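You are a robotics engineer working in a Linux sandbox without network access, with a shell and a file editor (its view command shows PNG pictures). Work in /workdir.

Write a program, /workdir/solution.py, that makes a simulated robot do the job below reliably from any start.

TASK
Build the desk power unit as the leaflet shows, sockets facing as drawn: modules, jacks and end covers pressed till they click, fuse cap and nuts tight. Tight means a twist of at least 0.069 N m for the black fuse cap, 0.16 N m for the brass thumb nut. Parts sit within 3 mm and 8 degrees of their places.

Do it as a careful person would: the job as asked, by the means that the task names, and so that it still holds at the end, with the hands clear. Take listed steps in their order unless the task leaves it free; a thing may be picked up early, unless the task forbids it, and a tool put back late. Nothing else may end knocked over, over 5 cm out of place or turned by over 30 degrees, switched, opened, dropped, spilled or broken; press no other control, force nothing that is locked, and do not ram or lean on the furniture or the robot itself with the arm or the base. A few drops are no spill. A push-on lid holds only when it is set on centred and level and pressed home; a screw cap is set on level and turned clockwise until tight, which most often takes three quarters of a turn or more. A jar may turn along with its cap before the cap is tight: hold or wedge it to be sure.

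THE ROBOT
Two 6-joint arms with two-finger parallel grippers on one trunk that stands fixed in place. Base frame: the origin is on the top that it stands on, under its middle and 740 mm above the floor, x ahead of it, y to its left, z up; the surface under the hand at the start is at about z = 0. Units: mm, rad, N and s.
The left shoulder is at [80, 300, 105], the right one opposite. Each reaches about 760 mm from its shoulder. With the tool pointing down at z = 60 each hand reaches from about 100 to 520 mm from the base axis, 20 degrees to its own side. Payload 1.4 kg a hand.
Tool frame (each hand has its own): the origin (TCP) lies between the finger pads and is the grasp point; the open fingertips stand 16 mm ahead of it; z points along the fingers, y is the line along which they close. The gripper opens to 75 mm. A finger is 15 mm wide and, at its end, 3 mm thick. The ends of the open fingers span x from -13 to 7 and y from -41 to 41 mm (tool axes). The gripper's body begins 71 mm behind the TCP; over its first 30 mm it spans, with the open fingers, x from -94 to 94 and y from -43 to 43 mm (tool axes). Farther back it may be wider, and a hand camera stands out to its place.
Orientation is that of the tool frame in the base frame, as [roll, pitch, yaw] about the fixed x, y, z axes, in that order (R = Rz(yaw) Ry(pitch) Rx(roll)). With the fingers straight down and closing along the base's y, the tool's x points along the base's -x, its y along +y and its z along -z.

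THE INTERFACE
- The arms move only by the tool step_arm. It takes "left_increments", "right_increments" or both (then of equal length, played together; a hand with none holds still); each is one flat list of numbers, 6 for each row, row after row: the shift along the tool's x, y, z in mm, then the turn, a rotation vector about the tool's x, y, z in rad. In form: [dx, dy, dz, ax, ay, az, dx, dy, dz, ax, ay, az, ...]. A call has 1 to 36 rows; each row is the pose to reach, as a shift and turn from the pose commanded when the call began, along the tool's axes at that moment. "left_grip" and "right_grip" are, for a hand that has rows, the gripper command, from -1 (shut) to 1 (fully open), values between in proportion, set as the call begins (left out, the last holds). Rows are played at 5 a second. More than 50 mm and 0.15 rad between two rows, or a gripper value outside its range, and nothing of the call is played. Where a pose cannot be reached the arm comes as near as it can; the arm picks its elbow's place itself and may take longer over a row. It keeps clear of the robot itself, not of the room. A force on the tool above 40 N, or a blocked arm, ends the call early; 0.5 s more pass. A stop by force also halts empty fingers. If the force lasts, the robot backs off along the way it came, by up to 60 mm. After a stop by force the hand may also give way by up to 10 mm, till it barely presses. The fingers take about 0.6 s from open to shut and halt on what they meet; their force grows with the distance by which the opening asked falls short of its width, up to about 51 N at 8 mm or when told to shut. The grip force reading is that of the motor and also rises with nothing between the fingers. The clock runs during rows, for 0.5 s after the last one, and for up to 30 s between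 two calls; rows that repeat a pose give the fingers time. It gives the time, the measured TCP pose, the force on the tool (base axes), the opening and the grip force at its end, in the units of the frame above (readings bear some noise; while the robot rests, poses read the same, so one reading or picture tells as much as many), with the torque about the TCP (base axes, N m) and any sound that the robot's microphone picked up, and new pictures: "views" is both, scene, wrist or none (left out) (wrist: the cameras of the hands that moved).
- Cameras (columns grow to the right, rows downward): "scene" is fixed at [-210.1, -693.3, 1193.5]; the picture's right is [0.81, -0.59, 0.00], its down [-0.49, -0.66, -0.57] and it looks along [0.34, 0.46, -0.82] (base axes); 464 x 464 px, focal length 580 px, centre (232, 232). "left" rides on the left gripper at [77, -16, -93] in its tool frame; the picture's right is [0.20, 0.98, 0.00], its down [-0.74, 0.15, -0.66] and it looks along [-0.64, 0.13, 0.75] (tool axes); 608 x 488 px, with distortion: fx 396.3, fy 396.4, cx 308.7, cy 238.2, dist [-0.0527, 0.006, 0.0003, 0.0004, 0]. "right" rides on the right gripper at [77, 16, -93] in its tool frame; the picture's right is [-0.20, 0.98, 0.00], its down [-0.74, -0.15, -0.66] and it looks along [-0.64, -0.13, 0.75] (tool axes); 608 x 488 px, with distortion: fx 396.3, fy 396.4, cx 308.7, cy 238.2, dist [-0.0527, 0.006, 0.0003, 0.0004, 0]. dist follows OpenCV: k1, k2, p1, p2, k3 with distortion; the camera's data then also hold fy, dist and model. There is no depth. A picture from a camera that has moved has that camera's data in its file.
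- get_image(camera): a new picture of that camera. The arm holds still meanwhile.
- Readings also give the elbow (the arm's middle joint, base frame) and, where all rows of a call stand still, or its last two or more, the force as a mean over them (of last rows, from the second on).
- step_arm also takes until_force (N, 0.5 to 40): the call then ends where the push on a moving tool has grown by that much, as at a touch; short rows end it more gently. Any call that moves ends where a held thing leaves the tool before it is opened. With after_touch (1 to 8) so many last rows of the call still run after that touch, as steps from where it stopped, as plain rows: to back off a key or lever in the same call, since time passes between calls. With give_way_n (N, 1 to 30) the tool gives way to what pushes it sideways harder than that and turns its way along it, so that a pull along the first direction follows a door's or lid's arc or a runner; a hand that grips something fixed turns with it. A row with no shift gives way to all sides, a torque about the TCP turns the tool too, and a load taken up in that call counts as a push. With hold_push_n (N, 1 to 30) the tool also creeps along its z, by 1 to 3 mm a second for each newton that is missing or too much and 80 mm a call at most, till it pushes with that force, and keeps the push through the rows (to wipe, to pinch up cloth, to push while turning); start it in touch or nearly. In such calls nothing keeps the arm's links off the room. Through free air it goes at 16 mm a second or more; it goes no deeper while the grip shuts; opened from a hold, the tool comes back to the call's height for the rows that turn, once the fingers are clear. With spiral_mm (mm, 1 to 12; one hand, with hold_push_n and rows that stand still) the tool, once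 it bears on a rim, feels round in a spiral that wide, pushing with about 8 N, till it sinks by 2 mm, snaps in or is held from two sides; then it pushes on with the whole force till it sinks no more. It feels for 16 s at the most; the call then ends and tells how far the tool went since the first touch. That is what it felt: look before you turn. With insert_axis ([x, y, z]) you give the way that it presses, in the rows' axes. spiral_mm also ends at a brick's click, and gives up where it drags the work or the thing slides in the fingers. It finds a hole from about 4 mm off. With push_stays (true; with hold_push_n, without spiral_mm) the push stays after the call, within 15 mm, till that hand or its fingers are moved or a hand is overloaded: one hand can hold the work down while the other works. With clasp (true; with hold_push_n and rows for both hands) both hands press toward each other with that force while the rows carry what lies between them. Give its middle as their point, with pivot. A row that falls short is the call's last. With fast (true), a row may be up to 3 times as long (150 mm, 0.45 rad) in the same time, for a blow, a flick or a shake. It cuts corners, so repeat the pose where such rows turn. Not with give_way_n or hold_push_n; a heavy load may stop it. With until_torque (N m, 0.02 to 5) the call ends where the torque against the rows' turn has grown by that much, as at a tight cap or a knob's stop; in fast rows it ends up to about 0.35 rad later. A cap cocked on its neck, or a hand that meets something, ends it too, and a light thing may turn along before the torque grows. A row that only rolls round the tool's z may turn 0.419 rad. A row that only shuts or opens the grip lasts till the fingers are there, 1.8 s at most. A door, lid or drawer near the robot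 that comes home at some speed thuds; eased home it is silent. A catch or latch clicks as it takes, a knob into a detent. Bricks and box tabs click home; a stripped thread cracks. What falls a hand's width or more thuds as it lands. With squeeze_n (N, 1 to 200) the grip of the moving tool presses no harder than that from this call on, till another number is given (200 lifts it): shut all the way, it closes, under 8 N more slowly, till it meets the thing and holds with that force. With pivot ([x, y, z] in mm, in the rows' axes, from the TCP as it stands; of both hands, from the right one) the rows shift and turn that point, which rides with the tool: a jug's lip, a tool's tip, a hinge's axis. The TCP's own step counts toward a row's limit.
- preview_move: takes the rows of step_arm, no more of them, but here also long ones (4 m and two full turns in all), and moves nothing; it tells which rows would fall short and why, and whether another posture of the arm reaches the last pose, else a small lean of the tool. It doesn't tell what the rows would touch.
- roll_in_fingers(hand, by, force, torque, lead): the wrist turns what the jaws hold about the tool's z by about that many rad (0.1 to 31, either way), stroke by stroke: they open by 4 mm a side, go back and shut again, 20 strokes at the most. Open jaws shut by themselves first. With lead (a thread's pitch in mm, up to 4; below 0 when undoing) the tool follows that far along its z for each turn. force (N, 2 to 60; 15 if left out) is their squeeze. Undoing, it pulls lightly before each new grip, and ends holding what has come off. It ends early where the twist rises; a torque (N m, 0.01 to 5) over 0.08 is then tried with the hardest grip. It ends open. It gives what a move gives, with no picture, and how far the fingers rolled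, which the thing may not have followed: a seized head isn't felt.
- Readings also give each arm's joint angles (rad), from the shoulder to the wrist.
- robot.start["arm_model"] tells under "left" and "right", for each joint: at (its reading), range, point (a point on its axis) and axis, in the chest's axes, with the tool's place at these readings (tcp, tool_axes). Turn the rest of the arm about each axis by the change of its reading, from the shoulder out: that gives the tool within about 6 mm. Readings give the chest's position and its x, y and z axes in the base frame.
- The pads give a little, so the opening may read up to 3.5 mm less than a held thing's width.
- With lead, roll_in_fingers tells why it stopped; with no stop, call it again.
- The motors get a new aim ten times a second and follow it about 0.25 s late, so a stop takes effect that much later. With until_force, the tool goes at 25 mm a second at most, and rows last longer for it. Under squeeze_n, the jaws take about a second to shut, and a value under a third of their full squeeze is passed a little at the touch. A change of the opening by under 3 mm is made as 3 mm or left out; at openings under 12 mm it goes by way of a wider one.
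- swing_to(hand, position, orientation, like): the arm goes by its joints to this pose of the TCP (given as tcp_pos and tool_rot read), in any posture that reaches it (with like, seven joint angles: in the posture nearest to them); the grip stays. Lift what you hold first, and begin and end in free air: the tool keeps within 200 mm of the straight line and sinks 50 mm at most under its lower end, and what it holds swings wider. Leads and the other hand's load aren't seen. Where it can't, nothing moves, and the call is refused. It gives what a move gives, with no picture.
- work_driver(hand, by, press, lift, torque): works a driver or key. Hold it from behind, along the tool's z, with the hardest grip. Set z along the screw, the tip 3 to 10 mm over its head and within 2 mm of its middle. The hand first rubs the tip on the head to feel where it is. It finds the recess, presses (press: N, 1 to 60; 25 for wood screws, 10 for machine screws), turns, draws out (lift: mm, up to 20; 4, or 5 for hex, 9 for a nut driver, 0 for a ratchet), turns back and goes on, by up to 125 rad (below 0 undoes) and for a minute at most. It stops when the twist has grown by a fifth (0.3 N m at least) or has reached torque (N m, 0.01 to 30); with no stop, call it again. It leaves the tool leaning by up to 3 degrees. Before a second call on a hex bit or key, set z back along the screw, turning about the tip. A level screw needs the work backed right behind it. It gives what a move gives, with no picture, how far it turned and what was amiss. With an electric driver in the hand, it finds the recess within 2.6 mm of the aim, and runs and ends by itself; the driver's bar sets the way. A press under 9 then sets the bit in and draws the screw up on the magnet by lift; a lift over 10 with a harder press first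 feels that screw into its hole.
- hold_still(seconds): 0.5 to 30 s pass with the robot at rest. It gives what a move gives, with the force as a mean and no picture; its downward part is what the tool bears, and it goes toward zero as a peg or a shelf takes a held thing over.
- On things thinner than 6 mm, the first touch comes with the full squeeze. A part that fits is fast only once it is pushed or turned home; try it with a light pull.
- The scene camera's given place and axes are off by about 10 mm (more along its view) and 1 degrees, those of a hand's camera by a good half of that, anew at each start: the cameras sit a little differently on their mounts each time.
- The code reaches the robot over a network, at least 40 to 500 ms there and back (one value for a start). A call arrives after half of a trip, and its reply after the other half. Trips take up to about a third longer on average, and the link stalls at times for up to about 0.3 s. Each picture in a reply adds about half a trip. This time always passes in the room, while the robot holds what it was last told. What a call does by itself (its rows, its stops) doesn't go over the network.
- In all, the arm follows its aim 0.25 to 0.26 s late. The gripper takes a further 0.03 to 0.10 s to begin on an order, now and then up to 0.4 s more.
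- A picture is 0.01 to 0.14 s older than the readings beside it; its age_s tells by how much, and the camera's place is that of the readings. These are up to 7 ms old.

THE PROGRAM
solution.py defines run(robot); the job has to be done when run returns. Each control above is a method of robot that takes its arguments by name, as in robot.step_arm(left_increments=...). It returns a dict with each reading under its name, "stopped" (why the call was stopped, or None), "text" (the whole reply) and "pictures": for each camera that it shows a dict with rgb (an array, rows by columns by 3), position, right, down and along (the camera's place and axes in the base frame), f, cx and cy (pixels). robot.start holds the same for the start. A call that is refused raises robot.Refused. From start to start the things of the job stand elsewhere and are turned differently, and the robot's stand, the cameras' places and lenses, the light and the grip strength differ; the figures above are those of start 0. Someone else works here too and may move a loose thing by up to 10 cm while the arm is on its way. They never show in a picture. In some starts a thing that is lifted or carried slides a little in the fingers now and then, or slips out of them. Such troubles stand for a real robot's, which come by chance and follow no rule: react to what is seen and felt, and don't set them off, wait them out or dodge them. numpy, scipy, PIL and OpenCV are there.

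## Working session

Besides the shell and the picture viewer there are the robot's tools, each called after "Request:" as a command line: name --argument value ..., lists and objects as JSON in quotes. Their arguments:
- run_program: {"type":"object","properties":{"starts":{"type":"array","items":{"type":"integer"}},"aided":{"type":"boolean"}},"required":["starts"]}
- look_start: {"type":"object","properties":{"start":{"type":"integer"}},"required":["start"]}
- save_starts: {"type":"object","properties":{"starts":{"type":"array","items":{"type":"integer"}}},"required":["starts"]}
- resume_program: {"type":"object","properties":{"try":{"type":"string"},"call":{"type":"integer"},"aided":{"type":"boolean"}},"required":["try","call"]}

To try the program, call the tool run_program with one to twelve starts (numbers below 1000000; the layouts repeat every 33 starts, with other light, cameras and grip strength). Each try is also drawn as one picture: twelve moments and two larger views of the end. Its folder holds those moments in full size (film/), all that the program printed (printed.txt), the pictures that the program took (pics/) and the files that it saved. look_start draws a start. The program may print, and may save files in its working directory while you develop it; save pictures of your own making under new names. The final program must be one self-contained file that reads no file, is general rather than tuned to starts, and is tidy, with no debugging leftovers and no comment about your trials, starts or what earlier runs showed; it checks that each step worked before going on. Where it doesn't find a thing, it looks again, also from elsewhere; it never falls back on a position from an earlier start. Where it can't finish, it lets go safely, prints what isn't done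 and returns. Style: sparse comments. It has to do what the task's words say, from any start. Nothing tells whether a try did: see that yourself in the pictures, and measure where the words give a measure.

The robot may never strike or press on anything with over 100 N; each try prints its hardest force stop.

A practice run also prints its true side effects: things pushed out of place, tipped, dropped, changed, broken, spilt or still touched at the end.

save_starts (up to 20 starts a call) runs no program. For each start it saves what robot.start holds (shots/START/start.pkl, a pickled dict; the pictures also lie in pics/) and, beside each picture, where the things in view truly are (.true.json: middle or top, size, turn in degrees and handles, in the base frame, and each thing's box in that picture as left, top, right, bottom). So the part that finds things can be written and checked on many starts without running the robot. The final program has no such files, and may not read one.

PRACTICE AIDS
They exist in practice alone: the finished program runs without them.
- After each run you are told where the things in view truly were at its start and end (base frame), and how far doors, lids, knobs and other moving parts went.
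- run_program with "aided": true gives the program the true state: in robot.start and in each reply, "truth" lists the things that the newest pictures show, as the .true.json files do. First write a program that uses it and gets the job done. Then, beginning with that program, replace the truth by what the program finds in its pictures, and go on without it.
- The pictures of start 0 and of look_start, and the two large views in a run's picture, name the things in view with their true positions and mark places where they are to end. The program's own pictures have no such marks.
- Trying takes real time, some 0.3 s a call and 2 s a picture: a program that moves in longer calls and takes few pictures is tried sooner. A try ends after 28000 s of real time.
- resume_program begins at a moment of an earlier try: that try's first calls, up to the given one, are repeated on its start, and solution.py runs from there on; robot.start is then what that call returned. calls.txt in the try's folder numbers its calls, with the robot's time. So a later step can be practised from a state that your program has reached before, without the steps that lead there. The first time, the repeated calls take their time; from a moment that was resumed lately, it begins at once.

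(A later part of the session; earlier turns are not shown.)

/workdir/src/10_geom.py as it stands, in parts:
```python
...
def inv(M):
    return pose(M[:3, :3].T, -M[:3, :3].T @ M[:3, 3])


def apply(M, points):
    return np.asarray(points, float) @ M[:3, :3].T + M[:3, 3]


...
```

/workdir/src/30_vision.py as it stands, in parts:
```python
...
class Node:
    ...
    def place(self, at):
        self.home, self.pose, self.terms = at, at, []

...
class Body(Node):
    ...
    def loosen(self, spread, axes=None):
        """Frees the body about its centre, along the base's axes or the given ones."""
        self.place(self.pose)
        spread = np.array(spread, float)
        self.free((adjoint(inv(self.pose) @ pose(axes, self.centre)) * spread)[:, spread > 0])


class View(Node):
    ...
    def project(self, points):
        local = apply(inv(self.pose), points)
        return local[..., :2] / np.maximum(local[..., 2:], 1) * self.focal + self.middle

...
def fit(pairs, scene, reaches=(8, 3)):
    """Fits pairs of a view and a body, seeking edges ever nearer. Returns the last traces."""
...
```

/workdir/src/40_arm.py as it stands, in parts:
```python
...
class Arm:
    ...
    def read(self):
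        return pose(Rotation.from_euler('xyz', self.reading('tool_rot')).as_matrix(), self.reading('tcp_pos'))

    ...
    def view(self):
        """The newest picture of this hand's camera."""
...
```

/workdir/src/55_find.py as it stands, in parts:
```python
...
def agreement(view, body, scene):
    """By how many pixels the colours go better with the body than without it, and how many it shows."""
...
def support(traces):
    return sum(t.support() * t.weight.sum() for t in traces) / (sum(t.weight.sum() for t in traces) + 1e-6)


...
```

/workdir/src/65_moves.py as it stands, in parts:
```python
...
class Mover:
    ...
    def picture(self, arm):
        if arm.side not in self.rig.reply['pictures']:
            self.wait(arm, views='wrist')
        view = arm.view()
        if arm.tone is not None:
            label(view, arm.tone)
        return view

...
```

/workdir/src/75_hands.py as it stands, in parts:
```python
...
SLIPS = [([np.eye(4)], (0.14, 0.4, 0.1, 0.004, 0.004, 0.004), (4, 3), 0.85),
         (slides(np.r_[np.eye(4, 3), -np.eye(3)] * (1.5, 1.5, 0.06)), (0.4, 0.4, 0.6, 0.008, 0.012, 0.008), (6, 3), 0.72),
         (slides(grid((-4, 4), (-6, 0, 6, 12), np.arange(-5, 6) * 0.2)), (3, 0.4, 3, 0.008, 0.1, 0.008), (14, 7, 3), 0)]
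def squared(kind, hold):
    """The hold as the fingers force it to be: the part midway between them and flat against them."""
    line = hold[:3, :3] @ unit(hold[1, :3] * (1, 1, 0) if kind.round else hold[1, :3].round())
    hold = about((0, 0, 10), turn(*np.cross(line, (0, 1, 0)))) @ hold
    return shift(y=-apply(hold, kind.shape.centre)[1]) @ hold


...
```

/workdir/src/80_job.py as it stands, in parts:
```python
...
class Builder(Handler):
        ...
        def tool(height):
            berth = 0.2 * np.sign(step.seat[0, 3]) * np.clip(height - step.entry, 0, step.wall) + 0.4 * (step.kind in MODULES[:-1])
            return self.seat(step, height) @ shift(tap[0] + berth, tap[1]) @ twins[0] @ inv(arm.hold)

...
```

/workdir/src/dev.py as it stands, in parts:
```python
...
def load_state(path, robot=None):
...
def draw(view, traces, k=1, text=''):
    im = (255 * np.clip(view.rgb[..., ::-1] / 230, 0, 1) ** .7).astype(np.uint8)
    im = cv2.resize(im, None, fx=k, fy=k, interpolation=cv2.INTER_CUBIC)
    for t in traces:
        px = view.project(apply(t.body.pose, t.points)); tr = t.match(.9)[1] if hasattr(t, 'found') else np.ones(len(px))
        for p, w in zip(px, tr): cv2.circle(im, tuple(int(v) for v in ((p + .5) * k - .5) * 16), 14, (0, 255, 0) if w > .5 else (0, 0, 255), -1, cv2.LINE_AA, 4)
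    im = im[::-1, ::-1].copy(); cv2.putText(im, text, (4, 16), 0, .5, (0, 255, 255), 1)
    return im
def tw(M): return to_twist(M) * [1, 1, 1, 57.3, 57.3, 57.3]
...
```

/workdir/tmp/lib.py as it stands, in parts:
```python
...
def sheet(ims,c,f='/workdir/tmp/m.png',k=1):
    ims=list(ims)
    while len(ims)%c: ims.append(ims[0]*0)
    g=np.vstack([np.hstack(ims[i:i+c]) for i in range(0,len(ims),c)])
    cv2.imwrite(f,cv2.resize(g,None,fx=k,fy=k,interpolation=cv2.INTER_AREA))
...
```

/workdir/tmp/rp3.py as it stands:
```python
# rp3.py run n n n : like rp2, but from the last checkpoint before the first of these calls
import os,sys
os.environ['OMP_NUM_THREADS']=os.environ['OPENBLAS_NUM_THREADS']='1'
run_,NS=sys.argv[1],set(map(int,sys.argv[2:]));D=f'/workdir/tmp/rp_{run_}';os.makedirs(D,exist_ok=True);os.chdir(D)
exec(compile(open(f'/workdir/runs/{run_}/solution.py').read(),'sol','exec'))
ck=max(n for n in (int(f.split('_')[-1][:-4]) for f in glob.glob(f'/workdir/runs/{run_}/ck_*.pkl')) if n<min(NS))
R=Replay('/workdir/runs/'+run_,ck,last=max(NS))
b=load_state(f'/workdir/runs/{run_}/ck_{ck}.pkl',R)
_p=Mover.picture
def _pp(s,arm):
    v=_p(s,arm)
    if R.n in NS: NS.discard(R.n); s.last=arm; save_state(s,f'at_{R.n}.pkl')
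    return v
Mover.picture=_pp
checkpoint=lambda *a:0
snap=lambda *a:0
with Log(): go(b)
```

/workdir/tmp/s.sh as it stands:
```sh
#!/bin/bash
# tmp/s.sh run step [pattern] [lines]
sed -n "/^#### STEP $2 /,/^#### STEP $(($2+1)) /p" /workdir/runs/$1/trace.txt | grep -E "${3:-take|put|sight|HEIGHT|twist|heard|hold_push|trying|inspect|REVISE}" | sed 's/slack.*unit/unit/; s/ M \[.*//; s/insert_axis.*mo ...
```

Request:
run_program --starts '[549,550,551,552,554,555,557,559,560,529]'

```text
start 549: the program ran to its end; ended at 2397 s after 789 calls; force stops 0; side effects: none; picture: runs/052_start549/film.png
truly, at the start (base frame, mm): cartridge fuse middle [437.0, -325.0, 21.0], turned -85.0 degrees; fascia frame middle [385.0, -60.0, 9.0], turned -91.0 degrees; yellow fuse module middle [174.0, 312.0, 23.0], turned -84.0 degrees; white socket module middle [237.0, 359.0, 20.0], turned -96.0 degrees; white socket module middle [381.0, 245.0, 20.0], turned 133.0 degrees; white socket module middle [327.0, 325.0, 20.0], turned -80.0 degrees; red socket module middle [461.0, 219.0, 20.0], turned -43.0 degrees; grey charger module middle [552.0, 346.0, 11.0], turned -11.0 degrees; black data module middle [126.0, -74.0, 20.0], turned -112.0 degrees; blue number module middle [243.0, -359.0, 11.0], turned 70.0 degrees; blue data jack middle [638.0, -216.0, 7.0], turned -18.0 degrees; green data jack middle [242.0, -437.0, 7.0], turned 57.0 degrees; orange data jack middle [537.0, -525.0, 7.0], turned -149.0 degrees; purple data jack middle [458.0, -216.0, 7.0], turned 136.0 degrees; black fuse cap middle [513.0, -356.0, 10.0], turned 159.0 degrees; brass thumb nut middle [268.0, -550.0, 7.0], turned -57.0 degrees
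truly, at the end (base frame, mm): fascia frame middle [282.0, -52.0, 37.0], turned -90.0 degrees; black switch module middle [281.0, 117.0, 28.0], turned 90.0 degrees; yellow fuse module middle [282.0, 94.0, 29.0], turned -91.0 degrees; white socket module middle [282.0, -29.0, 26.0], turned -90.0 degrees; white socket module middle [282.0, 16.0, 26.0], turned -90.0 degrees; red socket module middle [283.0, -74.0, 26.0], turned -90.0 degrees; grey charger module middle [283.0, -108.0, 26.0], turned 91.0 degrees; black data module middle [283.0, -165.0, 26.0], turned -90.0 degrees; blue number module middle [284.0, -221.0, 26.0], turned -90.0 degrees; blue data jack middle [283.0, -133.0, 42.0], turned -90.0 degrees; orange data jack middle [283.0, -175.0, 42.0], turned 91.0 degrees; purple data jack middle [283.0, -196.0, 42.0], turned 91.0 degrees; brass thumb nut middle [284.0, -249.0, 52.0], turned -125.0 degrees; black end cover middle [284.0, -275.0, 26.0], turned 90.0 degrees; brass thumb nut middle [281.0, 146.0, 52.0], turned 104.0 degrees; black end cover middle [281.0, 171.0, 26.0], turned -89.0 degrees

start 550: the program ran to its end; ended at 2695 s after 838 calls; force stops 0; side effects: none; picture: runs/052_start550/film.png
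truly, at the start (base frame, mm): cartridge fuse middle [477.0, -304.0, 21.0], turned -124.0 degrees; fascia frame middle [389.0, -52.0, 9.0], turned -90.0 degrees; black switch module middle [182.0, 168.0, 22.0], turned -70.0 degrees; white socket module middle [296.0, 395.0, 20.0], turned -86.0 degrees; white socket module middle [380.0, 218.0, 20.0], turned -69.0 degrees; white socket module middle [449.0, 252.0, 20.0], turned -88.0 degrees; red socket module middle [471.0, 34.0, 20.0], turned -41.0 degrees; grey charger module middle [491.0, 398.0, 11.0], turned 123.0 degrees; black data module middle [192.0, -356.0, 20.0], turned 141.0 degrees; blue number module middle [481.0, -507.0, 11.0], turned 170.0 degrees; blue data jack middle [559.0, -322.0, 7.0], turned -151.0 degrees; green data jack middle [137.0, -94.0, 7.0], turned -109.0 degrees; orange data jack middle [458.0, -141.0, 7.0], turned 71.0 degrees; purple data jack middle [329.0, -372.0, 7.0], turned -144.0 degrees; black fuse cap middle [275.0, -320.0, 10.0], turned 4.0 degrees; brass thumb nut middle [467.0, -237.0, 7.0], turned -88.0 degrees
truly, at the end (base frame, mm): fascia frame middle [283.0, -52.0, 37.0], turned -90.0 degrees; black switch module middle [283.0, 117.0, 28.0], turned -91.0 degrees; yellow fuse module middle [283.0, 94.0, 29.0], turned -89.0 degrees; white socket module middle [283.0, 61.0, 26.0], turned -90.0 degrees; white socket module middle [283.0, 16.0, 26.0], turned -90.0 degrees; white socket module middle [283.0, -29.0, 26.0], turned -90.0 degrees; red socket module middle [283.0, -74.0, 26.0], turned -90.0 degrees; grey charger module middle [283.0, -108.0, 26.0], turned -89.0 degrees; black data module middle [283.0, -165.0, 26.0], turned -90.0 degrees; blue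 number module middle [284.0, -221.0, 26.0], turned -90.0 degrees; blue data jack middle [283.0, -133.0, 42.0], turned -91.0 degrees; green data jack middle [283.0, -154.0, 42.0], turned 90.0 degrees; orange data jack middle [283.0, -175.0, 42.0], turned 90.0 degrees; purple data jack middle [284.0, -196.0, 42.0], turned 91.0 degrees; black fuse cap middle [283.0, 94.0, 56.0], turned -74.0 degrees; brass thumb nut middle [283.0, 146.0, 52.0], turned -99.0 degrees

start 551: the program ran to its end; ended at 2304 s after 820 calls; force stops 0; side effects: none; picture: runs/052_start551/film.png
truly, at the start (base frame, mm): fascia frame middle [397.0, 35.0, 9.0], turned 92.0 degrees; black switch module middle [258.0, 455.0, 22.0], turned -99.0 degrees; yellow fuse module middle [215.0, 535.0, 23.0], turned -85.0 degrees; white socket module middle [251.0, 616.0, 20.0], turned -63.0 degrees; white socket module middle [446.0, 401.0, 20.0], turned -118.0 degrees; white socket module middle [367.0, 492.0, 20.0], turned -94.0 degrees; red socket module middle [425.0, 329.0, 20.0], turned 79.0 degrees; black data module middle [508.0, -276.0, 20.0], turned -73.0 degrees; blue number module middle [81.0, -115.0, 11.0], turned 43.0 degrees; blue data jack middle [223.0, -140.0, 7.0], turned 133.0 degrees; orange data jack middle [323.0, -351.0, 7.0], turned -101.0 degrees; purple data jack middle [221.0, 231.0, 7.0], turned 23.0 degrees; black fuse cap middle [431.0, -244.0, 10.0], turned 150.0 degrees; brass thumb nut middle [475.0, 8.0, 7.0], turned 89.0 degrees; black end cover middle [515.0, 487.0, 9.0], turned 96.0 degrees; brass thumb nut middle [299.0, -260.0, 7.0], turned 52.0 degrees
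truly, at the end (base frame, mm): fascia frame middle [284.0, 147.0, 37.0], turned 90.0 degrees; black switch module middle [284.0, 317.0, 28.0], turned 89.0 degrees; yellow fuse module middle [284.0, 294.0, 29.0], turned 89.0 degrees; white socket module middle [284.0, 216.0, 26.0], turned -90.0 degrees; white socket module middle [284.0, 171.0, 26.0], turned -91.0 degrees; white socket module middle [284.0, 261.0, 26.0], turned -90.0 degrees; red socket module middle [284.0, 126.0, 26.0], turned -90.0 degrees; grey charger module middle [284.0, 92.0, 27.0], turned 90.0 degrees; black data module middle [284.0, 35.0, 26.0], turned -90.0 degrees; blue number module middle [284.0, -21.0, 26.0], turned -90.0 degrees; blue data jack middle [284.0, 67.0, 42.0], turned -90.0 degrees; green data jack middle [284.0, 46.0, 42.0], turned -90.0 degrees; orange data jack middle [284.0, 25.0, 42.0], turned 90.0 degrees; purple data jack middle [284.0, 4.0, 42.0], turned 90.0 degrees; black fuse cap middle [284.0, 294.0, 56.0], turned -58.0 degrees; brass thumb nut middle [284.0, -49.0, 52.0], turned -179.0 degrees

start 552: the program ran to its end; ended at 2218 s after 794 calls; force stops 0; side effects: none; picture: runs/052_start552/film.png
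truly, at the start (base frame, mm): cartridge fuse middle [435.0, -259.0, 21.0], turned -92.0 degrees; fascia frame middle [385.0, 55.0, 9.0], turned -93.0 degrees; black switch module middle [111.0, 66.0, 11.0], turned 93.0 degrees; yellow fuse module middle [266.0, 332.0, 23.0], turned -98.0 degrees; white socket module middle [155.0, 498.0, 20.0], turned 166.0 degrees; white socket module middle [413.0, 309.0, 20.0], turned -3.0 degrees; white socket module middle [339.0, 392.0, 20.0], turned -60.0 degrees; red socket module middle [487.0, 271.0, 20.0], turned -99.0 degrees; black data module middle [351.0, -406.0, 20.0], turned 60.0 degrees; blue number module middle [71.0, -110.0, 11.0], turned -98.0 degrees; blue data jack middle [449.0, -323.0, 7.0], turned -139.0 degrees; green data jack middle [501.0, -303.0, 7.0], turned 141.0 degrees; orange data jack middle [501.0, -363.0, 7.0], turned 13.0 degrees; purple data jack middle [278.0, -281.0, 7.0], turned 71.0 degrees; black fuse cap middle [283.0, -327.0, 10.0], turned 164.0 degrees; brass thumb nut middle [488.0, 194.0, 7.0], turned 178.0 degrees
truly, at the end (base frame, mm): fascia frame middle [284.0, 47.0, 37.0], turned -90.0 degrees; black switch module middle [283.0, 216.0, 28.0], turned 90.0 degrees; yellow fuse module middle [283.0, 194.0, 29.0], turned -91.0 degrees; white socket module middle [283.0, 115.0, 26.0], turned -90.0 degrees; white socket module middle [283.0, 160.0, 26.0], turned -90.0 degrees; black data module middle [284.0, -65.0, 26.0], turned -90.0 degrees; blue number module middle [284.0, -121.0, 26.0], turned -89.0 degrees; purple data jack middle [284.0, -97.0, 42.0], turned -90.0 degrees; black fuse cap middle [283.0, 194.0, 56.0], turned -166.0 degrees; brass thumb nut middle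 [284.0, -150.0, 52.0], turned -27.0 degrees; black end cover middle [283.0, 271.0, 26.0], turned 90.0 degrees; brass thumb nut middle [283.0, 245.0, 52.0], turned 119.0 degrees; black end cover middle [284.0, -175.0, 26.0], turned 90.0 degrees; drilled wooden block middle [435.0, -258.0, 8.0], turned -92.0 degrees; power unit housing middle [283.0, 48.0, 27.0], turned -90.0 degrees; green plug middle [310.0, -598.0, 6.0], turned -90.0 degrees

start 554: the program ran to its end; ended at 2574 s after 819 calls; force stops 1, the hardest at 40 N; side effects: none; picture: runs/052_start554/film.png
truly, at the start (base frame, mm): cartridge fuse middle [447.0, -144.0, 21.0], turned -86.0 degrees; fascia frame middle [381.0, 115.0, 9.0], turned -91.0 degrees; black switch module middle [473.0, 321.0, 11.0], turned -120.0 degrees; yellow fuse module middle [222.0, 423.0, 23.0], turned -104.0 degrees; white socket module middle [429.0, 408.0, 20.0], turned 90.0 degrees; white socket module middle [352.0, 541.0, 20.0], turned -68.0 degrees; red socket module middle [474.0, 245.0, 20.0], turned -39.0 degrees; grey charger module middle [395.0, 657.0, 11.0], turned 70.0 degrees; black data module middle [125.0, -42.0, 20.0], turned 79.0 degrees; blue data jack middle [253.0, -262.0, 7.0], turned 75.0 degrees; green data jack middle [373.0, -268.0, 7.0], turned 90.0 degrees; orange data jack middle [487.0, -228.0, 7.0], turned -91.0 degrees; purple data jack middle [368.0, -211.0, 7.0], turned -63.0 degrees; black fuse cap middle [512.0, -330.0, 10.0], turned 41.0 degrees; black end cover middle [482.0, 516.0, 9.0], turned 98.0 degrees; brass thumb nut middle [236.0, -335.0, 7.0], turned -16.0 degrees
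truly, at the end (base frame, mm): fascia frame middle [284.0, 148.0, 37.0], turned -90.0 degrees; black switch module middle [284.0, 317.0, 28.0], turned 89.0 degrees; yellow fuse module middle [284.0, 294.0, 29.0], turned 90.0 degrees; white socket module middle [284.0, 170.0, 26.0], turned -90.0 degrees; white socket module middle [284.0, 260.0, 26.0], turned -90.0 degrees; white socket module middle [284.0, 215.0, 26.0], turned -91.0 degrees; black data module middle [284.0, 36.0, 26.0], turned -90.0 degrees; blue number module middle [284.0, -21.0, 26.0], turned -89.0 degrees; black fuse cap middle [284.0, 294.0, 56.0], turned 116.0 degrees; brass thumb nut middle [284.0, -50.0, 52.0], turned 53.0 degrees; black end cover middle [284.0, 371.0, 26.0], turned 90.0 degrees; brass thumb nut middle [284.0, 345.0, 52.0], turned 12.0 degrees; black end cover middle [284.0, -75.0, 26.0], turned 90.0 degrees; power unit housing middle [284.0, 148.0, 27.0], turned -90.0 degrees; green plug middle [310.0, -498.0, 6.0], turned -90.0 degrees; green patch lead middle [188.0, -515.0, 3.0]

start 555: the program ran to its end; ended at 2828 s after 894 calls; force stops 0; side effects: none; picture: runs/052_start555/film.png
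truly, at the start (base frame, mm): cartridge fuse middle [444.0, -244.0, 21.0], turned -58.0 degrees; fascia frame middle [421.0, 60.0, 9.0], turned -93.0 degrees; black switch module middle [160.0, 101.0, 11.0], turned 154.0 degrees; yellow fuse module middle [168.0, 400.0, 11.0], turned -32.0 degrees; white socket module middle [264.0, 487.0, 20.0], turned -50.0 degrees; white socket module middle [289.0, 344.0, 20.0], turned -106.0 degrees; white socket module middle [373.0, 358.0, 20.0], turned -95.0 degrees; red socket module middle [608.0, 297.0, 20.0], turned -146.0 degrees; grey charger module middle [366.0, 520.0, 11.0], turned 98.0 degrees; black data module middle [182.0, -12.0, 20.0], turned 97.0 degrees; blue number module middle [137.0, -170.0, 11.0], turned 43.0 degrees; blue data jack middle [493.0, -418.0, 7.0], turned 139.0 degrees; green data jack middle [498.0, 30.0, 7.0], turned -86.0 degrees; orange data jack middle [379.0, -295.0, 7.0], turned -161.0 degrees; purple data jack middle [234.0, -334.0, 7.0], turned 93.0 degrees; black fuse cap middle [388.0, -384.0, 10.0], turned -100.0 degrees
truly, at the end (base frame, mm): fascia frame middle [284.0, 49.0, 37.0], turned -90.0 degrees; black switch module middle [284.0, 217.0, 28.0], turned 90.0 degrees; yellow fuse module middle [284.0, 194.0, 29.0], turned 88.0 degrees; white socket module middle [284.0, 70.0, 26.0], turned -91.0 degrees; white socket module middle [284.0, 115.0, 26.0], turned -91.0 degrees; white socket module middle [284.0, 160.0, 26.0], turned -90.0 degrees; red socket module middle [284.0, 25.0, 26.0], turned -91.0 degrees; grey charger module middle [284.0, -8.0, 26.0], turned 89.0 degrees; black data module middle [284.0, -65.0, 26.0], turned -90.0 degrees; blue data jack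 middle [284.0, -34.0, 42.0], turned -90.0 degrees; green data jack middle [284.0, -55.0, 42.0], turned 90.0 degrees; orange data jack middle [284.0, -76.0, 42.0], turned 89.0 degrees; black fuse cap middle [284.0, 194.0, 56.0], turned 69.0 degrees; brass thumb nut middle [285.0, 245.0, 52.0], turned -103.0 degrees; black end cover middle [284.0, -175.0, 26.0], turned 90.0 degrees; brass thumb nut middle [284.0, -150.0, 52.0], turned -67.0 degrees

start 557: the program ran to its end; ended at 1217 s after 482 calls; force stops 0; side effects: none; picture: runs/052_start557/film.png
truly, at the start (base frame, mm): cartridge fuse middle [472.0, -31.0, 21.0], turned -96.0 degrees; fascia frame middle [391.0, 67.0, 9.0], turned -93.0 degrees; black switch module middle [480.0, 244.0, 11.0], turned -124.0 degrees; yellow fuse module middle [315.0, 432.0, 11.0], turned -133.0 degrees; white socket module middle [157.0, 489.0, 20.0], turned -174.0 degrees; white socket module middle [404.0, 399.0, 20.0], turned -99.0 degrees; black data module middle [323.0, -372.0, 20.0], turned -107.0 degrees; blue number module middle [572.0, -166.0, 11.0], turned 104.0 degrees; blue data jack middle [293.0, -239.0, 7.0], turned -171.0 degrees; green data jack middle [385.0, -196.0, 7.0], turned -14.0 degrees; orange data jack middle [408.0, -275.0, 7.0], turned -81.0 degrees; purple data jack middle [297.0, -141.0, 7.0], turned -101.0 degrees; black fuse cap middle [500.0, -207.0, 10.0], turned 152.0 degrees; brass thumb nut middle [473.0, 177.0, 7.0], turned 158.0 degrees; black end cover middle [485.0, 485.0, 9.0], turned 2.0 degrees; brass thumb nut middle [465.0, 56.0, 7.0], turned 3.0 degrees
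truly, at the end (base frame, mm): cartridge fuse middle [235.0, 294.0, 3.0], turned -105.0 degrees; fascia frame middle [391.0, 67.0, 9.0], turned -93.0 degrees; black switch module middle [284.0, 317.0, 28.0], turned -90.0 degrees; yellow fuse module middle [284.0, 294.0, 29.0], turned -90.0 degrees; white socket module middle [284.0, 261.0, 26.0], turned -90.0 degrees; white socket module middle [284.0, 171.0, 26.0], turned -90.0 degrees; white socket module middle [284.0, 216.0, 26.0], turned -90.0 degrees; red socket module middle [284.0, 126.0, 26.0], turned -91.0 degrees; grey charger module middle [284.0, 92.0, 26.0], turned 90.0 degrees; black data module middle [284.0, 35.0, 26.0], turned -90.0 degrees; blue number module middle [284.0, -21.0, 26.0], turned -89.0 degrees; blue data jack middle [284.0, 67.0, 42.0], turned 90.0 degrees; orange data jack middle [284.0, 25.0, 42.0], turned -90.0 degrees; purple data jack middle [284.0, 4.0, 42.0], turned 90.0 degrees; black fuse cap middle [500.0, -207.0, 10.0], turned 152.0 degrees; brass thumb nut middle [473.0, 177.0, 7.0], turned 158.0 degrees

start 559: the program ran to its end; ended at 2760 s after 666 calls; force stops 0; side effects: pu fuse cap on the floor; picture: runs/052_start559/film.png
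truly, at the start (base frame, mm): fascia frame middle [372.0, 42.0, 9.0], turned -92.0 degrees; black switch module middle [145.0, 101.0, 11.0], turned 26.0 degrees; yellow fuse module middle [174.0, 307.0, 23.0], turned -110.0 degrees; white socket module middle [164.0, 389.0, 20.0], turned -74.0 degrees; white socket module middle [267.0, 329.0, 20.0], turned 57.0 degrees; white socket module middle [353.0, 427.0, 20.0], turned -108.0 degrees; red socket module middle [387.0, 332.0, 20.0], turned 127.0 degrees; grey charger module middle [276.0, 438.0, 20.0], turned -97.0 degrees; black data module middle [105.0, -92.0, 20.0], turned -118.0 degrees; blue number module middle [375.0, -315.0, 11.0], turned 132.0 degrees; blue data jack middle [367.0, -211.0, 7.0], turned 169.0 degrees; green data jack middle [206.0, 24.0, 7.0], turned -69.0 degrees; orange data jack middle [322.0, -252.0, 7.0], turned 79.0 degrees; purple data jack middle [487.0, -313.0, 7.0], turned 80.0 degrees; black fuse cap middle [551.0, -337.0, 10.0], turned -48.0 degrees; brass thumb nut middle [590.0, -243.0, 7.0], turned 170.0 degrees
truly, at the end (base frame, mm): fascia frame middle [372.0, 42.0, 9.0], turned -92.0 degrees; black switch module middle [284.0, 217.0, 28.0], turned 90.0 degrees; yellow fuse module middle [284.0, 194.0, 29.0], turned 90.0 degrees; white socket module middle [284.0, 71.0, 26.0], turned -91.0 degrees; white socket module middle [284.0, 116.0, 26.0], turned -91.0 degrees; white socket module middle [284.0, 160.0, 26.0], turned -90.0 degrees; red socket module middle [284.0, 26.0, 26.0], turned -91.0 degrees; grey charger module middle [284.0, -8.0, 26.0], turned 90.0 degrees; black data module middle [284.0, -65.0, 26.0], turned -90.0 degrees; blue number module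 middle [284.0, -121.0, 26.0], turned -90.0 degrees; blue data jack middle [284.0, -34.0, 42.0], turned -91.0 degrees; green data jack middle [284.0, -55.0, 42.0], turned 90.0 degrees; orange data jack middle [284.0, -76.0, 42.0], turned -91.0 degrees; purple data jack middle [284.0, -97.0, 42.0], turned -89.0 degrees; black fuse cap middle [-173.0, 80.0, -729.0], turned -179.0 degrees; brass thumb nut middle [590.0, -243.0, 7.0], turned 170.0 degrees

start 560: the program ran to its end; ended at 2841 s after 930 calls; force stops 0; side effects: none; picture: runs/052_start560/film.png
truly, at the start (base frame, mm): cartridge fuse middle [448.0, -211.0, 21.0], turned -110.0 degrees; fascia frame middle [429.0, 90.0, 9.0], turned 104.0 degrees; black switch module middle [170.0, 97.0, 11.0], turned 80.0 degrees; yellow fuse module middle [224.0, 386.0, 23.0], turned -82.0 degrees; white socket module middle [322.0, 345.0, 20.0], turned -85.0 degrees; white socket module middle [311.0, 468.0, 20.0], turned -92.0 degrees; red socket module middle [421.0, 353.0, 20.0], turned -43.0 degrees; grey charger module middle [436.0, 563.0, 11.0], turned 133.0 degrees; black data module middle [306.0, -295.0, 20.0], turned -18.0 degrees; blue number module middle [545.0, -301.0, 11.0], turned 25.0 degrees; blue data jack middle [126.0, -23.0, 7.0], turned -154.0 degrees; green data jack middle [527.0, -164.0, 7.0], turned 4.0 degrees; orange data jack middle [318.0, -224.0, 7.0], turned -106.0 degrees; purple data jack middle [215.0, -406.0, 7.0], turned -17.0 degrees; black fuse cap middle [333.0, -479.0, 10.0], turned 26.0 degrees; brass thumb nut middle [169.0, -479.0, 7.0], turned -141.0 degrees
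truly, at the end (base frame, mm): fascia frame middle [282.0, 47.0, 37.0], turned 91.0 degrees; black switch module middle [280.0, 217.0, 28.0], turned 90.0 degrees; yellow fuse module middle [281.0, 194.0, 29.0], turned -90.0 degrees; white socket module middle [282.0, 70.0, 26.0], turned -90.0 degrees; white socket module middle [281.0, 160.0, 26.0], turned -90.0 degrees; white socket module middle [281.0, 115.0, 26.0], turned -90.0 degrees; red socket module middle [282.0, 25.0, 26.0], turned -90.0 degrees; grey charger module middle [282.0, -8.0, 26.0], turned 90.0 degrees; black data module middle [283.0, -65.0, 26.0], turned -89.0 degrees; blue data jack middle [283.0, -33.0, 42.0], turned -89.0 degrees; black fuse cap middle [281.0, 194.0, 56.0], turned -97.0 degrees; brass thumb nut middle [284.0, -149.0, 52.0], turned 64.0 degrees; black end cover middle [284.0, -175.0, 26.0], turned 91.0 degrees; brass thumb nut middle [280.0, 245.0, 52.0], turned 4.0 degrees; black end cover middle [280.0, 271.0, 26.0], turned 91.0 degrees; drilled wooden block middle [450.0, -212.0, 8.0], turned -110.0 degrees

start 529: the program ran to its end; ended at 2270 s after 792 calls; force stops 0; side effects: none; picture: runs/052_start529/film.png
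truly, at the start (base frame, mm): fascia frame middle [401.0, 157.0, 9.0], turned -94.0 degrees; black switch module middle [220.0, 154.0, 11.0], turned 168.0 degrees; yellow fuse module middle [163.0, 371.0, 23.0], turned -71.0 degrees; white socket module middle [188.0, 544.0, 20.0], turned -52.0 degrees; white socket module middle [397.0, 443.0, 20.0], turned -9.0 degrees; white socket module middle [311.0, 426.0, 20.0], turned -111.0 degrees; red socket module middle [487.0, 244.0, 20.0], turned -175.0 degrees; grey charger module middle [235.0, 620.0, 11.0], turned 163.0 degrees; black data module middle [86.0, -96.0, 20.0], turned 75.0 degrees; blue number module middle [489.0, -232.0, 11.0], turned 68.0 degrees; blue data jack middle [380.0, -267.0, 7.0], turned -100.0 degrees; green data jack middle [186.0, 37.0, 7.0], turned -42.0 degrees; orange data jack middle [298.0, -180.0, 7.0], turned -61.0 degrees; purple data jack middle [548.0, -148.0, 7.0], turned -20.0 degrees; black fuse cap middle [127.0, 46.0, 10.0], turned -74.0 degrees; brass thumb nut middle [398.0, -183.0, 7.0], turned -127.0 degrees
truly, at the end (base frame, mm): fascia frame middle [274.0, 147.0, 37.0], turned 93.0 degrees; black switch module middle [267.0, 315.0, 28.0], turned -88.0 degrees; yellow fuse module middle [267.0, 293.0, 29.0], turned 91.0 degrees; white socket module middle [273.0, 169.0, 26.0], turned -88.0 degrees; white socket module middle [269.0, 259.0, 26.0], turned -88.0 degrees; white socket module middle [271.0, 214.0, 26.0], turned -88.0 degrees; red socket module middle [275.0, 124.0, 26.0], turned -88.0 degrees; grey charger module middle [276.0, 90.0, 26.0], turned 92.0 degrees; black data module middle [278.0, 35.0, 26.0], turned -88.0 degrees; blue number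 module middle [281.0, -22.0, 26.0], turned -88.0 degrees; blue data jack middle [277.0, 66.0, 42.0], turned 92.0 degrees; green data jack middle [278.0, 45.0, 42.0], turned 94.0 degrees; orange data jack middle [279.0, 24.0, 42.0], turned 93.0 degrees; purple data jack middle [280.0, 3.0, 42.0], turned -87.0 degrees; black fuse cap middle [267.0, 293.0, 56.0], turned -103.0 degrees; brass thumb nut middle [282.0, -51.0, 52.0], turned 124.0 degrees
```

```bash
cd /workdir; for d in runs/052_*; do echo $d $(grep -c "forced drop" $d/trace.txt) $(grep -c "trying again" $d/trace.txt) $(tail -1 $d/trace.txt); done; tmp/s.sh 052_start557 13 'take|put|inspect|trying|DRAG|short|reach|REVISE|PROBE|GIVING|stopped|HEIGHT|heard' 60 200
```

```text
runs/052_start529 5 8 END built 20 t=2269.6
runs/052_start549 5 5 END built 20 t=2397.2
runs/052_start550 5 6 END built 20 t=2694.7
runs/052_start551 5 6 END built 20 t=2303.6
runs/052_start552 5 6 END built 20 t=2217.6
runs/052_start554 5 9 END built 20 t=2573.7
runs/052_start555 5 6 END built 20 t=2827.4
runs/052_start557 0 11 END built 13 t=1216.8
runs/052_start559 1 11 END built 14 t=2759.5
runs/052_start560 5 8 END built 20 t=2840.5
 take fuse at [471. -31. 21.] up 1.0 left tilt 15 w 6 cost 0.8 via []
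 447 inspect fuse True [-0. 0.03 0. 0. 0. 0.08] fuse 0.97
trying again: the fuse is not in its place
 take fuse at [285. 300. 68.] up 0.9 left tilt 15 w 6 cost 0.3 via []
 467 inspect fuse False [0. 0. 0. 0. 0. 0.] end cover 1.05
trying again: no hand can bring the fuse to its place
trying again: no hand can bring the fuse to its place
trying again: no hand can bring the fuse to its place
trying again: no hand can bring the fuse to its place
trying again: no hand can bring the fuse to its place
trying again: no hand can bring the fuse to its place
trying again: no hand can bring the fuse to its place
trying again: no hand can bring the fuse to its place
trying again: no hand can bring the fuse to its place
trying again: no hand can bring the fuse to its place
GIVING UP no hand can bring the fuse to its place
```

```bash
cd /workdir && tmp/s.sh 052_start559 14 'take|put|inspect|trying|DRAG|short|reach|forced|GIVING|stopped|HEIGHT|heard' 30 200
```

```text
 take fuse cap at [ 551. -337. 10.] up 1.0 right tilt 7 w 21 cost 1.2 via [[140.0, -60.0]]
 396 inspect fuse cap True [0. 0. 0. 0. 0. 4.24] fuse cap 1.19
 put [140. -60. 0.] up 1.0 tipped 0 tilt 7
leant: forced drop at [171. -63. 123.]
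 [403] heard: thud, thud
 [404] heard: thud
trying again: the held thing left the tool
 take fuse cap at [ 349. -217. 10.] up 0.0 right tilt 0 w 21 cost 4.9 via [[380.0, -330.0], [140.0, -60.0]]
 406 inspect fuse cap False [0. 0. 0. 0. 0. 0.] end cover 1.01
trying again: the fuse cap is nowhere to be seen
trying again: the fuse cap is nowhere to be seen
trying again: the fuse cap is nowhere to be seen
trying again: the fuse cap is nowhere to be seen
trying again: the fuse cap is nowhere to be seen
trying again: the fuse cap is nowhere to be seen
trying again: the fuse cap is nowhere to be seen
trying again: the fuse cap is nowhere to be seen
trying again: the fuse cap is nowhere to be seen
trying again: the fuse cap is nowhere to be seen
GIVING UP the fuse cap is nowhere to be seen
```

```bash
cd /workdir && tmp/s.sh 052_start557 13 '.' 100 190 | cut -c1-190
```

```text
#### STEP 13 fuse
 take fuse at [471. -31. 21.] up 1.0 left tilt 15 w 6 cost 0.8 via []
 447 travel l [465. -33. 81.] miss [-1.8 0.4 0.2]
 447 look l unit 0.97 [285.4 148.6 -90.3]
 447 inspect fuse True [-0. 0.03 0. 0. 0. 0.08] fuse 0.97
 448 glide [467.5 -33.2 39.2] miss [ 1. -0.6 0.7] [-0.1 -0.1 0.3] F [-0.7, 0.6, 0.2]
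 449 glide [466.7 -31.8 38. ] miss [ 0.2 0.7 -0.5] [ 0.1 -0. -0.2] F [-4.5, 6.7, -2.0]
 450 wait (5, 0) {'squeeze_n': 15} moved [-0.1 -0.2 0.9] gap 5.4 17.2 F [0.4, 0.9, 0.4]
 451 glide [465.9 -32.5 82.5] miss [-0.7 -0.4 -1.5] [ 0.1 0.3 -0.2] F [2.2, -1.0, 0.1]
 451 load gap -0.9 sup 0.88 moved [-0.14 0.56 -0.05 -0.04 -0.04 -0.01]
 452 travel l [286. 300. 101.] miss [-0.3 1.2 -0.2]
 452 load gap -0.9 sup 0.89 moved [ 0. 0.05 -0.01 0. 0.05 0. ]
 452 look l unit 0.94 [285.2 148.6 -90.2]
 452 sight [ 1.5 -0.5 38.9] tilt [-0.5 -0.5]
 453 glide [286.8 300.6 89.6] miss [0.6 1.3 0.9] [ 0.2 0.1 -0.2] F [0.7, 0.0, 0.4]
 453 load gap -0.9 sup 0.77 moved [ 0.02 -0.15 0. 0.03 0.07 0.01]
 453 look l unit 0.95 [285.4 148.5 -90.2]
 453 sight [ 1.4 -0.4 29.1] tilt [ 0. -0.3]
 454 glide [286.3 299.7 88.3] miss [ 0.1 0.4 -0.4] [-0.1 0.4 -0.3] F [3.2, 0.7, 0.5]
 454 load gap -0.9 sup 0.82 moved [ -4.1 -0.32 -5.04 0.05 -22.95 0.03]
 454 look l unit 0.93 [285.3 148.4 -90.2]
 454 sight [12.5 -0.1 32.8] tilt [-22.3 -0.3]
 455 glide [286.3 300.7 84.1] miss [ 0.4 1.1 -0.1] [ 0.2 -0.4 0.1] F [-1.0, -0.5, 0.6]
 455 load gap -0.9 sup 0.93 moved [-0.07 -0.1 -0.03 -0.04 0.05 -0.03]
 455 look l unit 0.96 [285. 148.3 -90.2]
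 455 sight [ 0.6 -0.2 28.6] tilt [0.3 0.1]
 456 glide [285.8 299.2 83.3] miss [ 0.3 -0.1 0.6] [-0.2 -0.1 0.1] F [0.6, -0.1, 0.0]
 457 glide [286. 299. 82.6] miss [ 0.5 -0.3 -0.1] [-0.2 -0.1 0. ] F [-0.9, -0.6, 0.4]
 458 glide [286. 299.3 82.7] miss [ 0.5 -0. -0. ] [-0.2 -0.1 0.1] F [0.8, 0.6, 1.2]
 459 glide [285.1 299. 77.1] miss [-0.4 -0.3 0.4] [ 0. -0.2 0.1] F [0.2, 1.0, 0.9]
 460 glide [285. 299.1 76. ] miss [-0.5 -0.2 2.8] [-0.2 -0. 0.2] F [0.4, -0.4, 3.9]
 461 wait () {'views': 'wrist'} moved [0. 0. 0.] gap 5.4 17.3 F [0.8, -0.3, 3.0]
 461 load gap -0.9 sup 0.93 moved [-0.03 -0.03 -0.01 -0. 0.03 -0. ]
 461 look l unit 0.95 [284.7 148.3 -90.3]
 461 sight [ 0.3 0.2 20.2] tilt [0.4 0.1]
 462 glide [285.2 298.7 76. ] miss [-0. -0.5 2.1] [-0.3 0. 0.1] F [0.7, 0.8, 3.4]
 464 glide [285.6 298.5 100.7] miss [ 0.2 0.2 -0.1] [ 0. -0.1 -0. ] F [-0.4, -0.2, -0.4]
trying again: the fuse is not in its place
 466 glide [285.4 298.7 105.8] miss [-0.3 -0.5 -0.8] [-0. 0.1 -0.1] F [-0.6, 0.4, -0.8]
 take fuse at [285. 300. 68.] up 0.9 left tilt 15 w 6 cost 0.3 via []
 467 travel l [288. 304. 129.] miss [ 0.9 -1.1 1.1]
 467 look l unit 0.93 [284.9 148.3 -90.1]
 467 inspect fuse False [0. 0. 0. 0. 0. 0.] end cover 1.05
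 468 travel l [440. 279. 189.] miss [-0.8 1.4 0.3]
 469 travel l [499. 240. 194.] miss [-0.4 -0.9 1.1]
 470 travel l [471. 282. 122.] miss [ 0.6 -1.1 1. ]
 471 travel l [397. 288. 140.] miss [ 0.3 1.4 -2.2]
trying again: no hand can bring the fuse to its place
 472 travel l [384. 316. 126.] miss [ 0.2 -0.2 -0.1]
trying again: no hand can bring the fuse to its place
 473 travel l [239. 291. 123.] miss [ 0.9 -0.7 -0.4]
trying again: no hand can bring the fuse to its place
 474 travel l [275. 322. 133.] miss [ 0.3 -1.4 -0.1]
trying again: no hand can bring the fuse to its place
 475 travel l [240. 255. 129.] miss [-0.5 -0.6 0.2]
trying again: no hand can bring the fuse to its place
 476 travel l [338. 159. 128.] miss [-1.8 1.3 -0.3]
trying again: no hand can bring the fuse to its place
 477 travel l [178. 267. 107.] miss [0.9 0.3 1.5]
trying again: no hand can bring the fuse to its place
 478 travel l [215. 242. 128.] miss [ 0.4 0. -0.2]
trying again: no hand can bring the fuse to its place
 479 travel l [328. 298. 180.] miss [-0.1 0.8 -1.4]
trying again: no hand can bring the fuse to its place
 480 travel l [184. 293. 113.] miss [ 0.9 -1.1 0.4]
trying again: no hand can bring the fuse to its place
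 481 travel l [284. 276. 153.] miss [ 0.1 -1. -1. ]
GIVING UP no hand can bring the fuse to its place
 482 travel l [261. 300. 121.] miss [ 0.9 -0.3 0.6]
END built 13 t=1216.8
```

```bash
cd /workdir && cat tmp/pic.py | head -20; python3 tmp/pic.py 052_start557 4 0.8 - 453 454 455 461 464 467 473 481 2>&1 | tail -2
```

```text
# tmp/pic.py run cols scale crop n n n ... (wrist pictures of calls, upright)
import sys,pickle,cv2,numpy as np
run,c,k,crop,*ns=sys.argv[1:];ns=[int(n) for n in ns];c=int(c);k=float(k);x0,y0,x1,y1=eval(crop) if crop!='-' else (0,0,608,488);P={}
with open(f'/workdir/runs/{run}/log.pkl','rb') as f:
    try:
        while True:
            e=pickle.load(f)
            if e[0] in ns and e[3]['pictures']: P[e[0]]=cv2.imdecode(list(e[3]['pictures'].values())[-1]['rgb'],1)
    except EOFError: pass
ims=[]
for n in ns:
    if n not in P: print('no picture',n); continue
    im=(255*np.clip(P[n][::-1,::-1,::-1]/230,0,1)**.6).astype(np.uint8)[y0:y1,x0:x1];im=cv2.resize(im,None,fx=k,fy=k,interpolation=cv2.INTER_CUBIC if k>1 else cv2.INTER_AREA);cv2.putText(im,str(n),(4,18),0,.6,(0,255,255),1);ims.append(im)
while len(ims)%c: ims.append(ims[0]*0)
cv2.imwrite('/workdir/tmp/m.png',np.vstack([np.hstack(ims[i:i+c]) for i in range(0,len(ims),c)]))
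```

View /workdir/tmp/m.png

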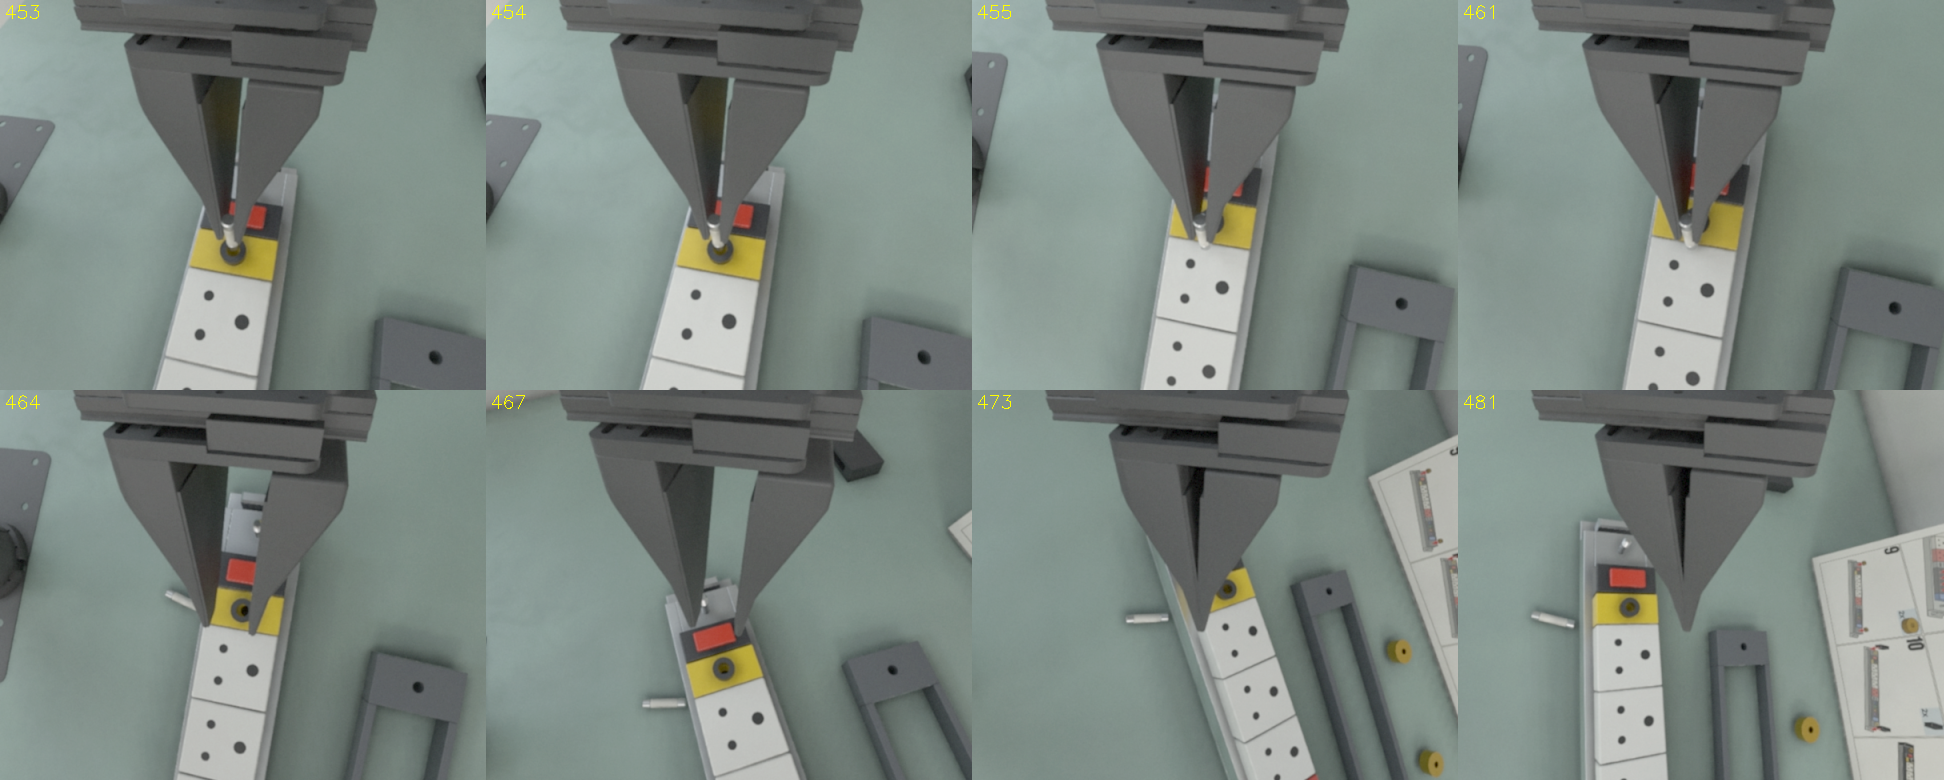

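```bash
cd /workdir/tmp && sed -i "s/^with Log(): go(b)/Mover.travel=globals().get('_travel0',Mover.travel) if os.environ.get('NODROP') else Mover.travel\nwith Log(): go(b)/" rp3.py && python3 rp3.py 052_start557 453 454 455 461 464 467 471 473 481 >/dev/null 2>&1; ls rp_052_start557 | tr '\n' ' '; cat > q14.py <<'E'
exec(open('/workdir/tmp/lib.py').read())
ims=[]
for n in (453,454,455):
    b=load_state(f'rp_052_start557/at_{n}.pkl'); arm=b.last; view=b.picture(arm); body=arm.held; tool=arm.tool; T=[]
    for starts, spread, reaches, enough in SLIPS:
        for slide in starts:
            body.place(tool @ slide @ squared(body.kind, arm.hold)); body.loosen(spread, tool[:3, :3])
            tr=fit([(view, body)], b.world.bodies, reaches)
            if tr: T.append((support(tr),tr[0].weight.sum(),body.pose,tr,agreement(view,body,b.world.bodies)))
    for k in [0]+list(np.argsort([-t[0] for t in T])[:3]):
        s,w,p,tr,ag=T[k]; body.place(p); print(n,k,round(s,2),w.round(1),ag.round(),tw(inv(tool)@p@inv(arm.hold)).round(1))
        im=draw(view,tr,4); c=(view.size-1-view.project(apply(tool@arm.hold,body.shape.centre)))*4; x,y=c.astype(int); ims.append(im[y-150:y+150,x-75:x+75])
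sheet(ims,12)
E
QUIET=1 python3 q14.py
```

```text
at_453.pkl at_454.pkl at_455.pkl at_461.pkl at_464.pkl at_467.pkl at_471.pkl at_473.pkl at_481.pkl trace.txt 453 0 0.77 16.8 [66. 99.] [ 0.  -0.1 -0.   0.   0.1  0. ]
453 8 0.95 2.2 [0. 0.] [  3.   -0.4  -3.3   0.1 -22.7   0. ]
453 45 0.95 3.0 [0. 0.] [  5.7  -0.5  -6.7   0.  -23.1   0. ]
453 16 0.84 2.7 [0. 0.] [  0.1  -0.5   0.3   0.1 -24.9   0. ]
454 0 0.71 16.8 [ 70. 102.] [ 0.  -0.   0.  -0.   0.1 -0. ]
454 8 0.95 2.2 [0. 0.] [  3.   -0.3  -3.4   0.1 -22.9   0. ]
454 46 0.94 3.1 [0. 0.] [  5.7  -0.4  -6.7   0.  -23.1   0. ]
454 16 0.85 2.7 [0. 0.] [  0.1  -0.3   0.3   0.  -24.8   0. ]
455 0 0.93 3.0 [0. 0.] [-0.1 -0.1 -0.  -0.   0.1 -0. ]
455 1 0.95 3.8 [0. 0.] [ 0.8 -0.1 -1.1 -0.   0.4 -0. ]
455 4 0.95 3.2 [0. 0.] [-0.1 -0.2 -0.2 -0.   0.1 -0. ]
455 2 0.95 3.3 [0. 0.] [-0.6 -0.1  0.6 -0.   0.4 -0. ]
```

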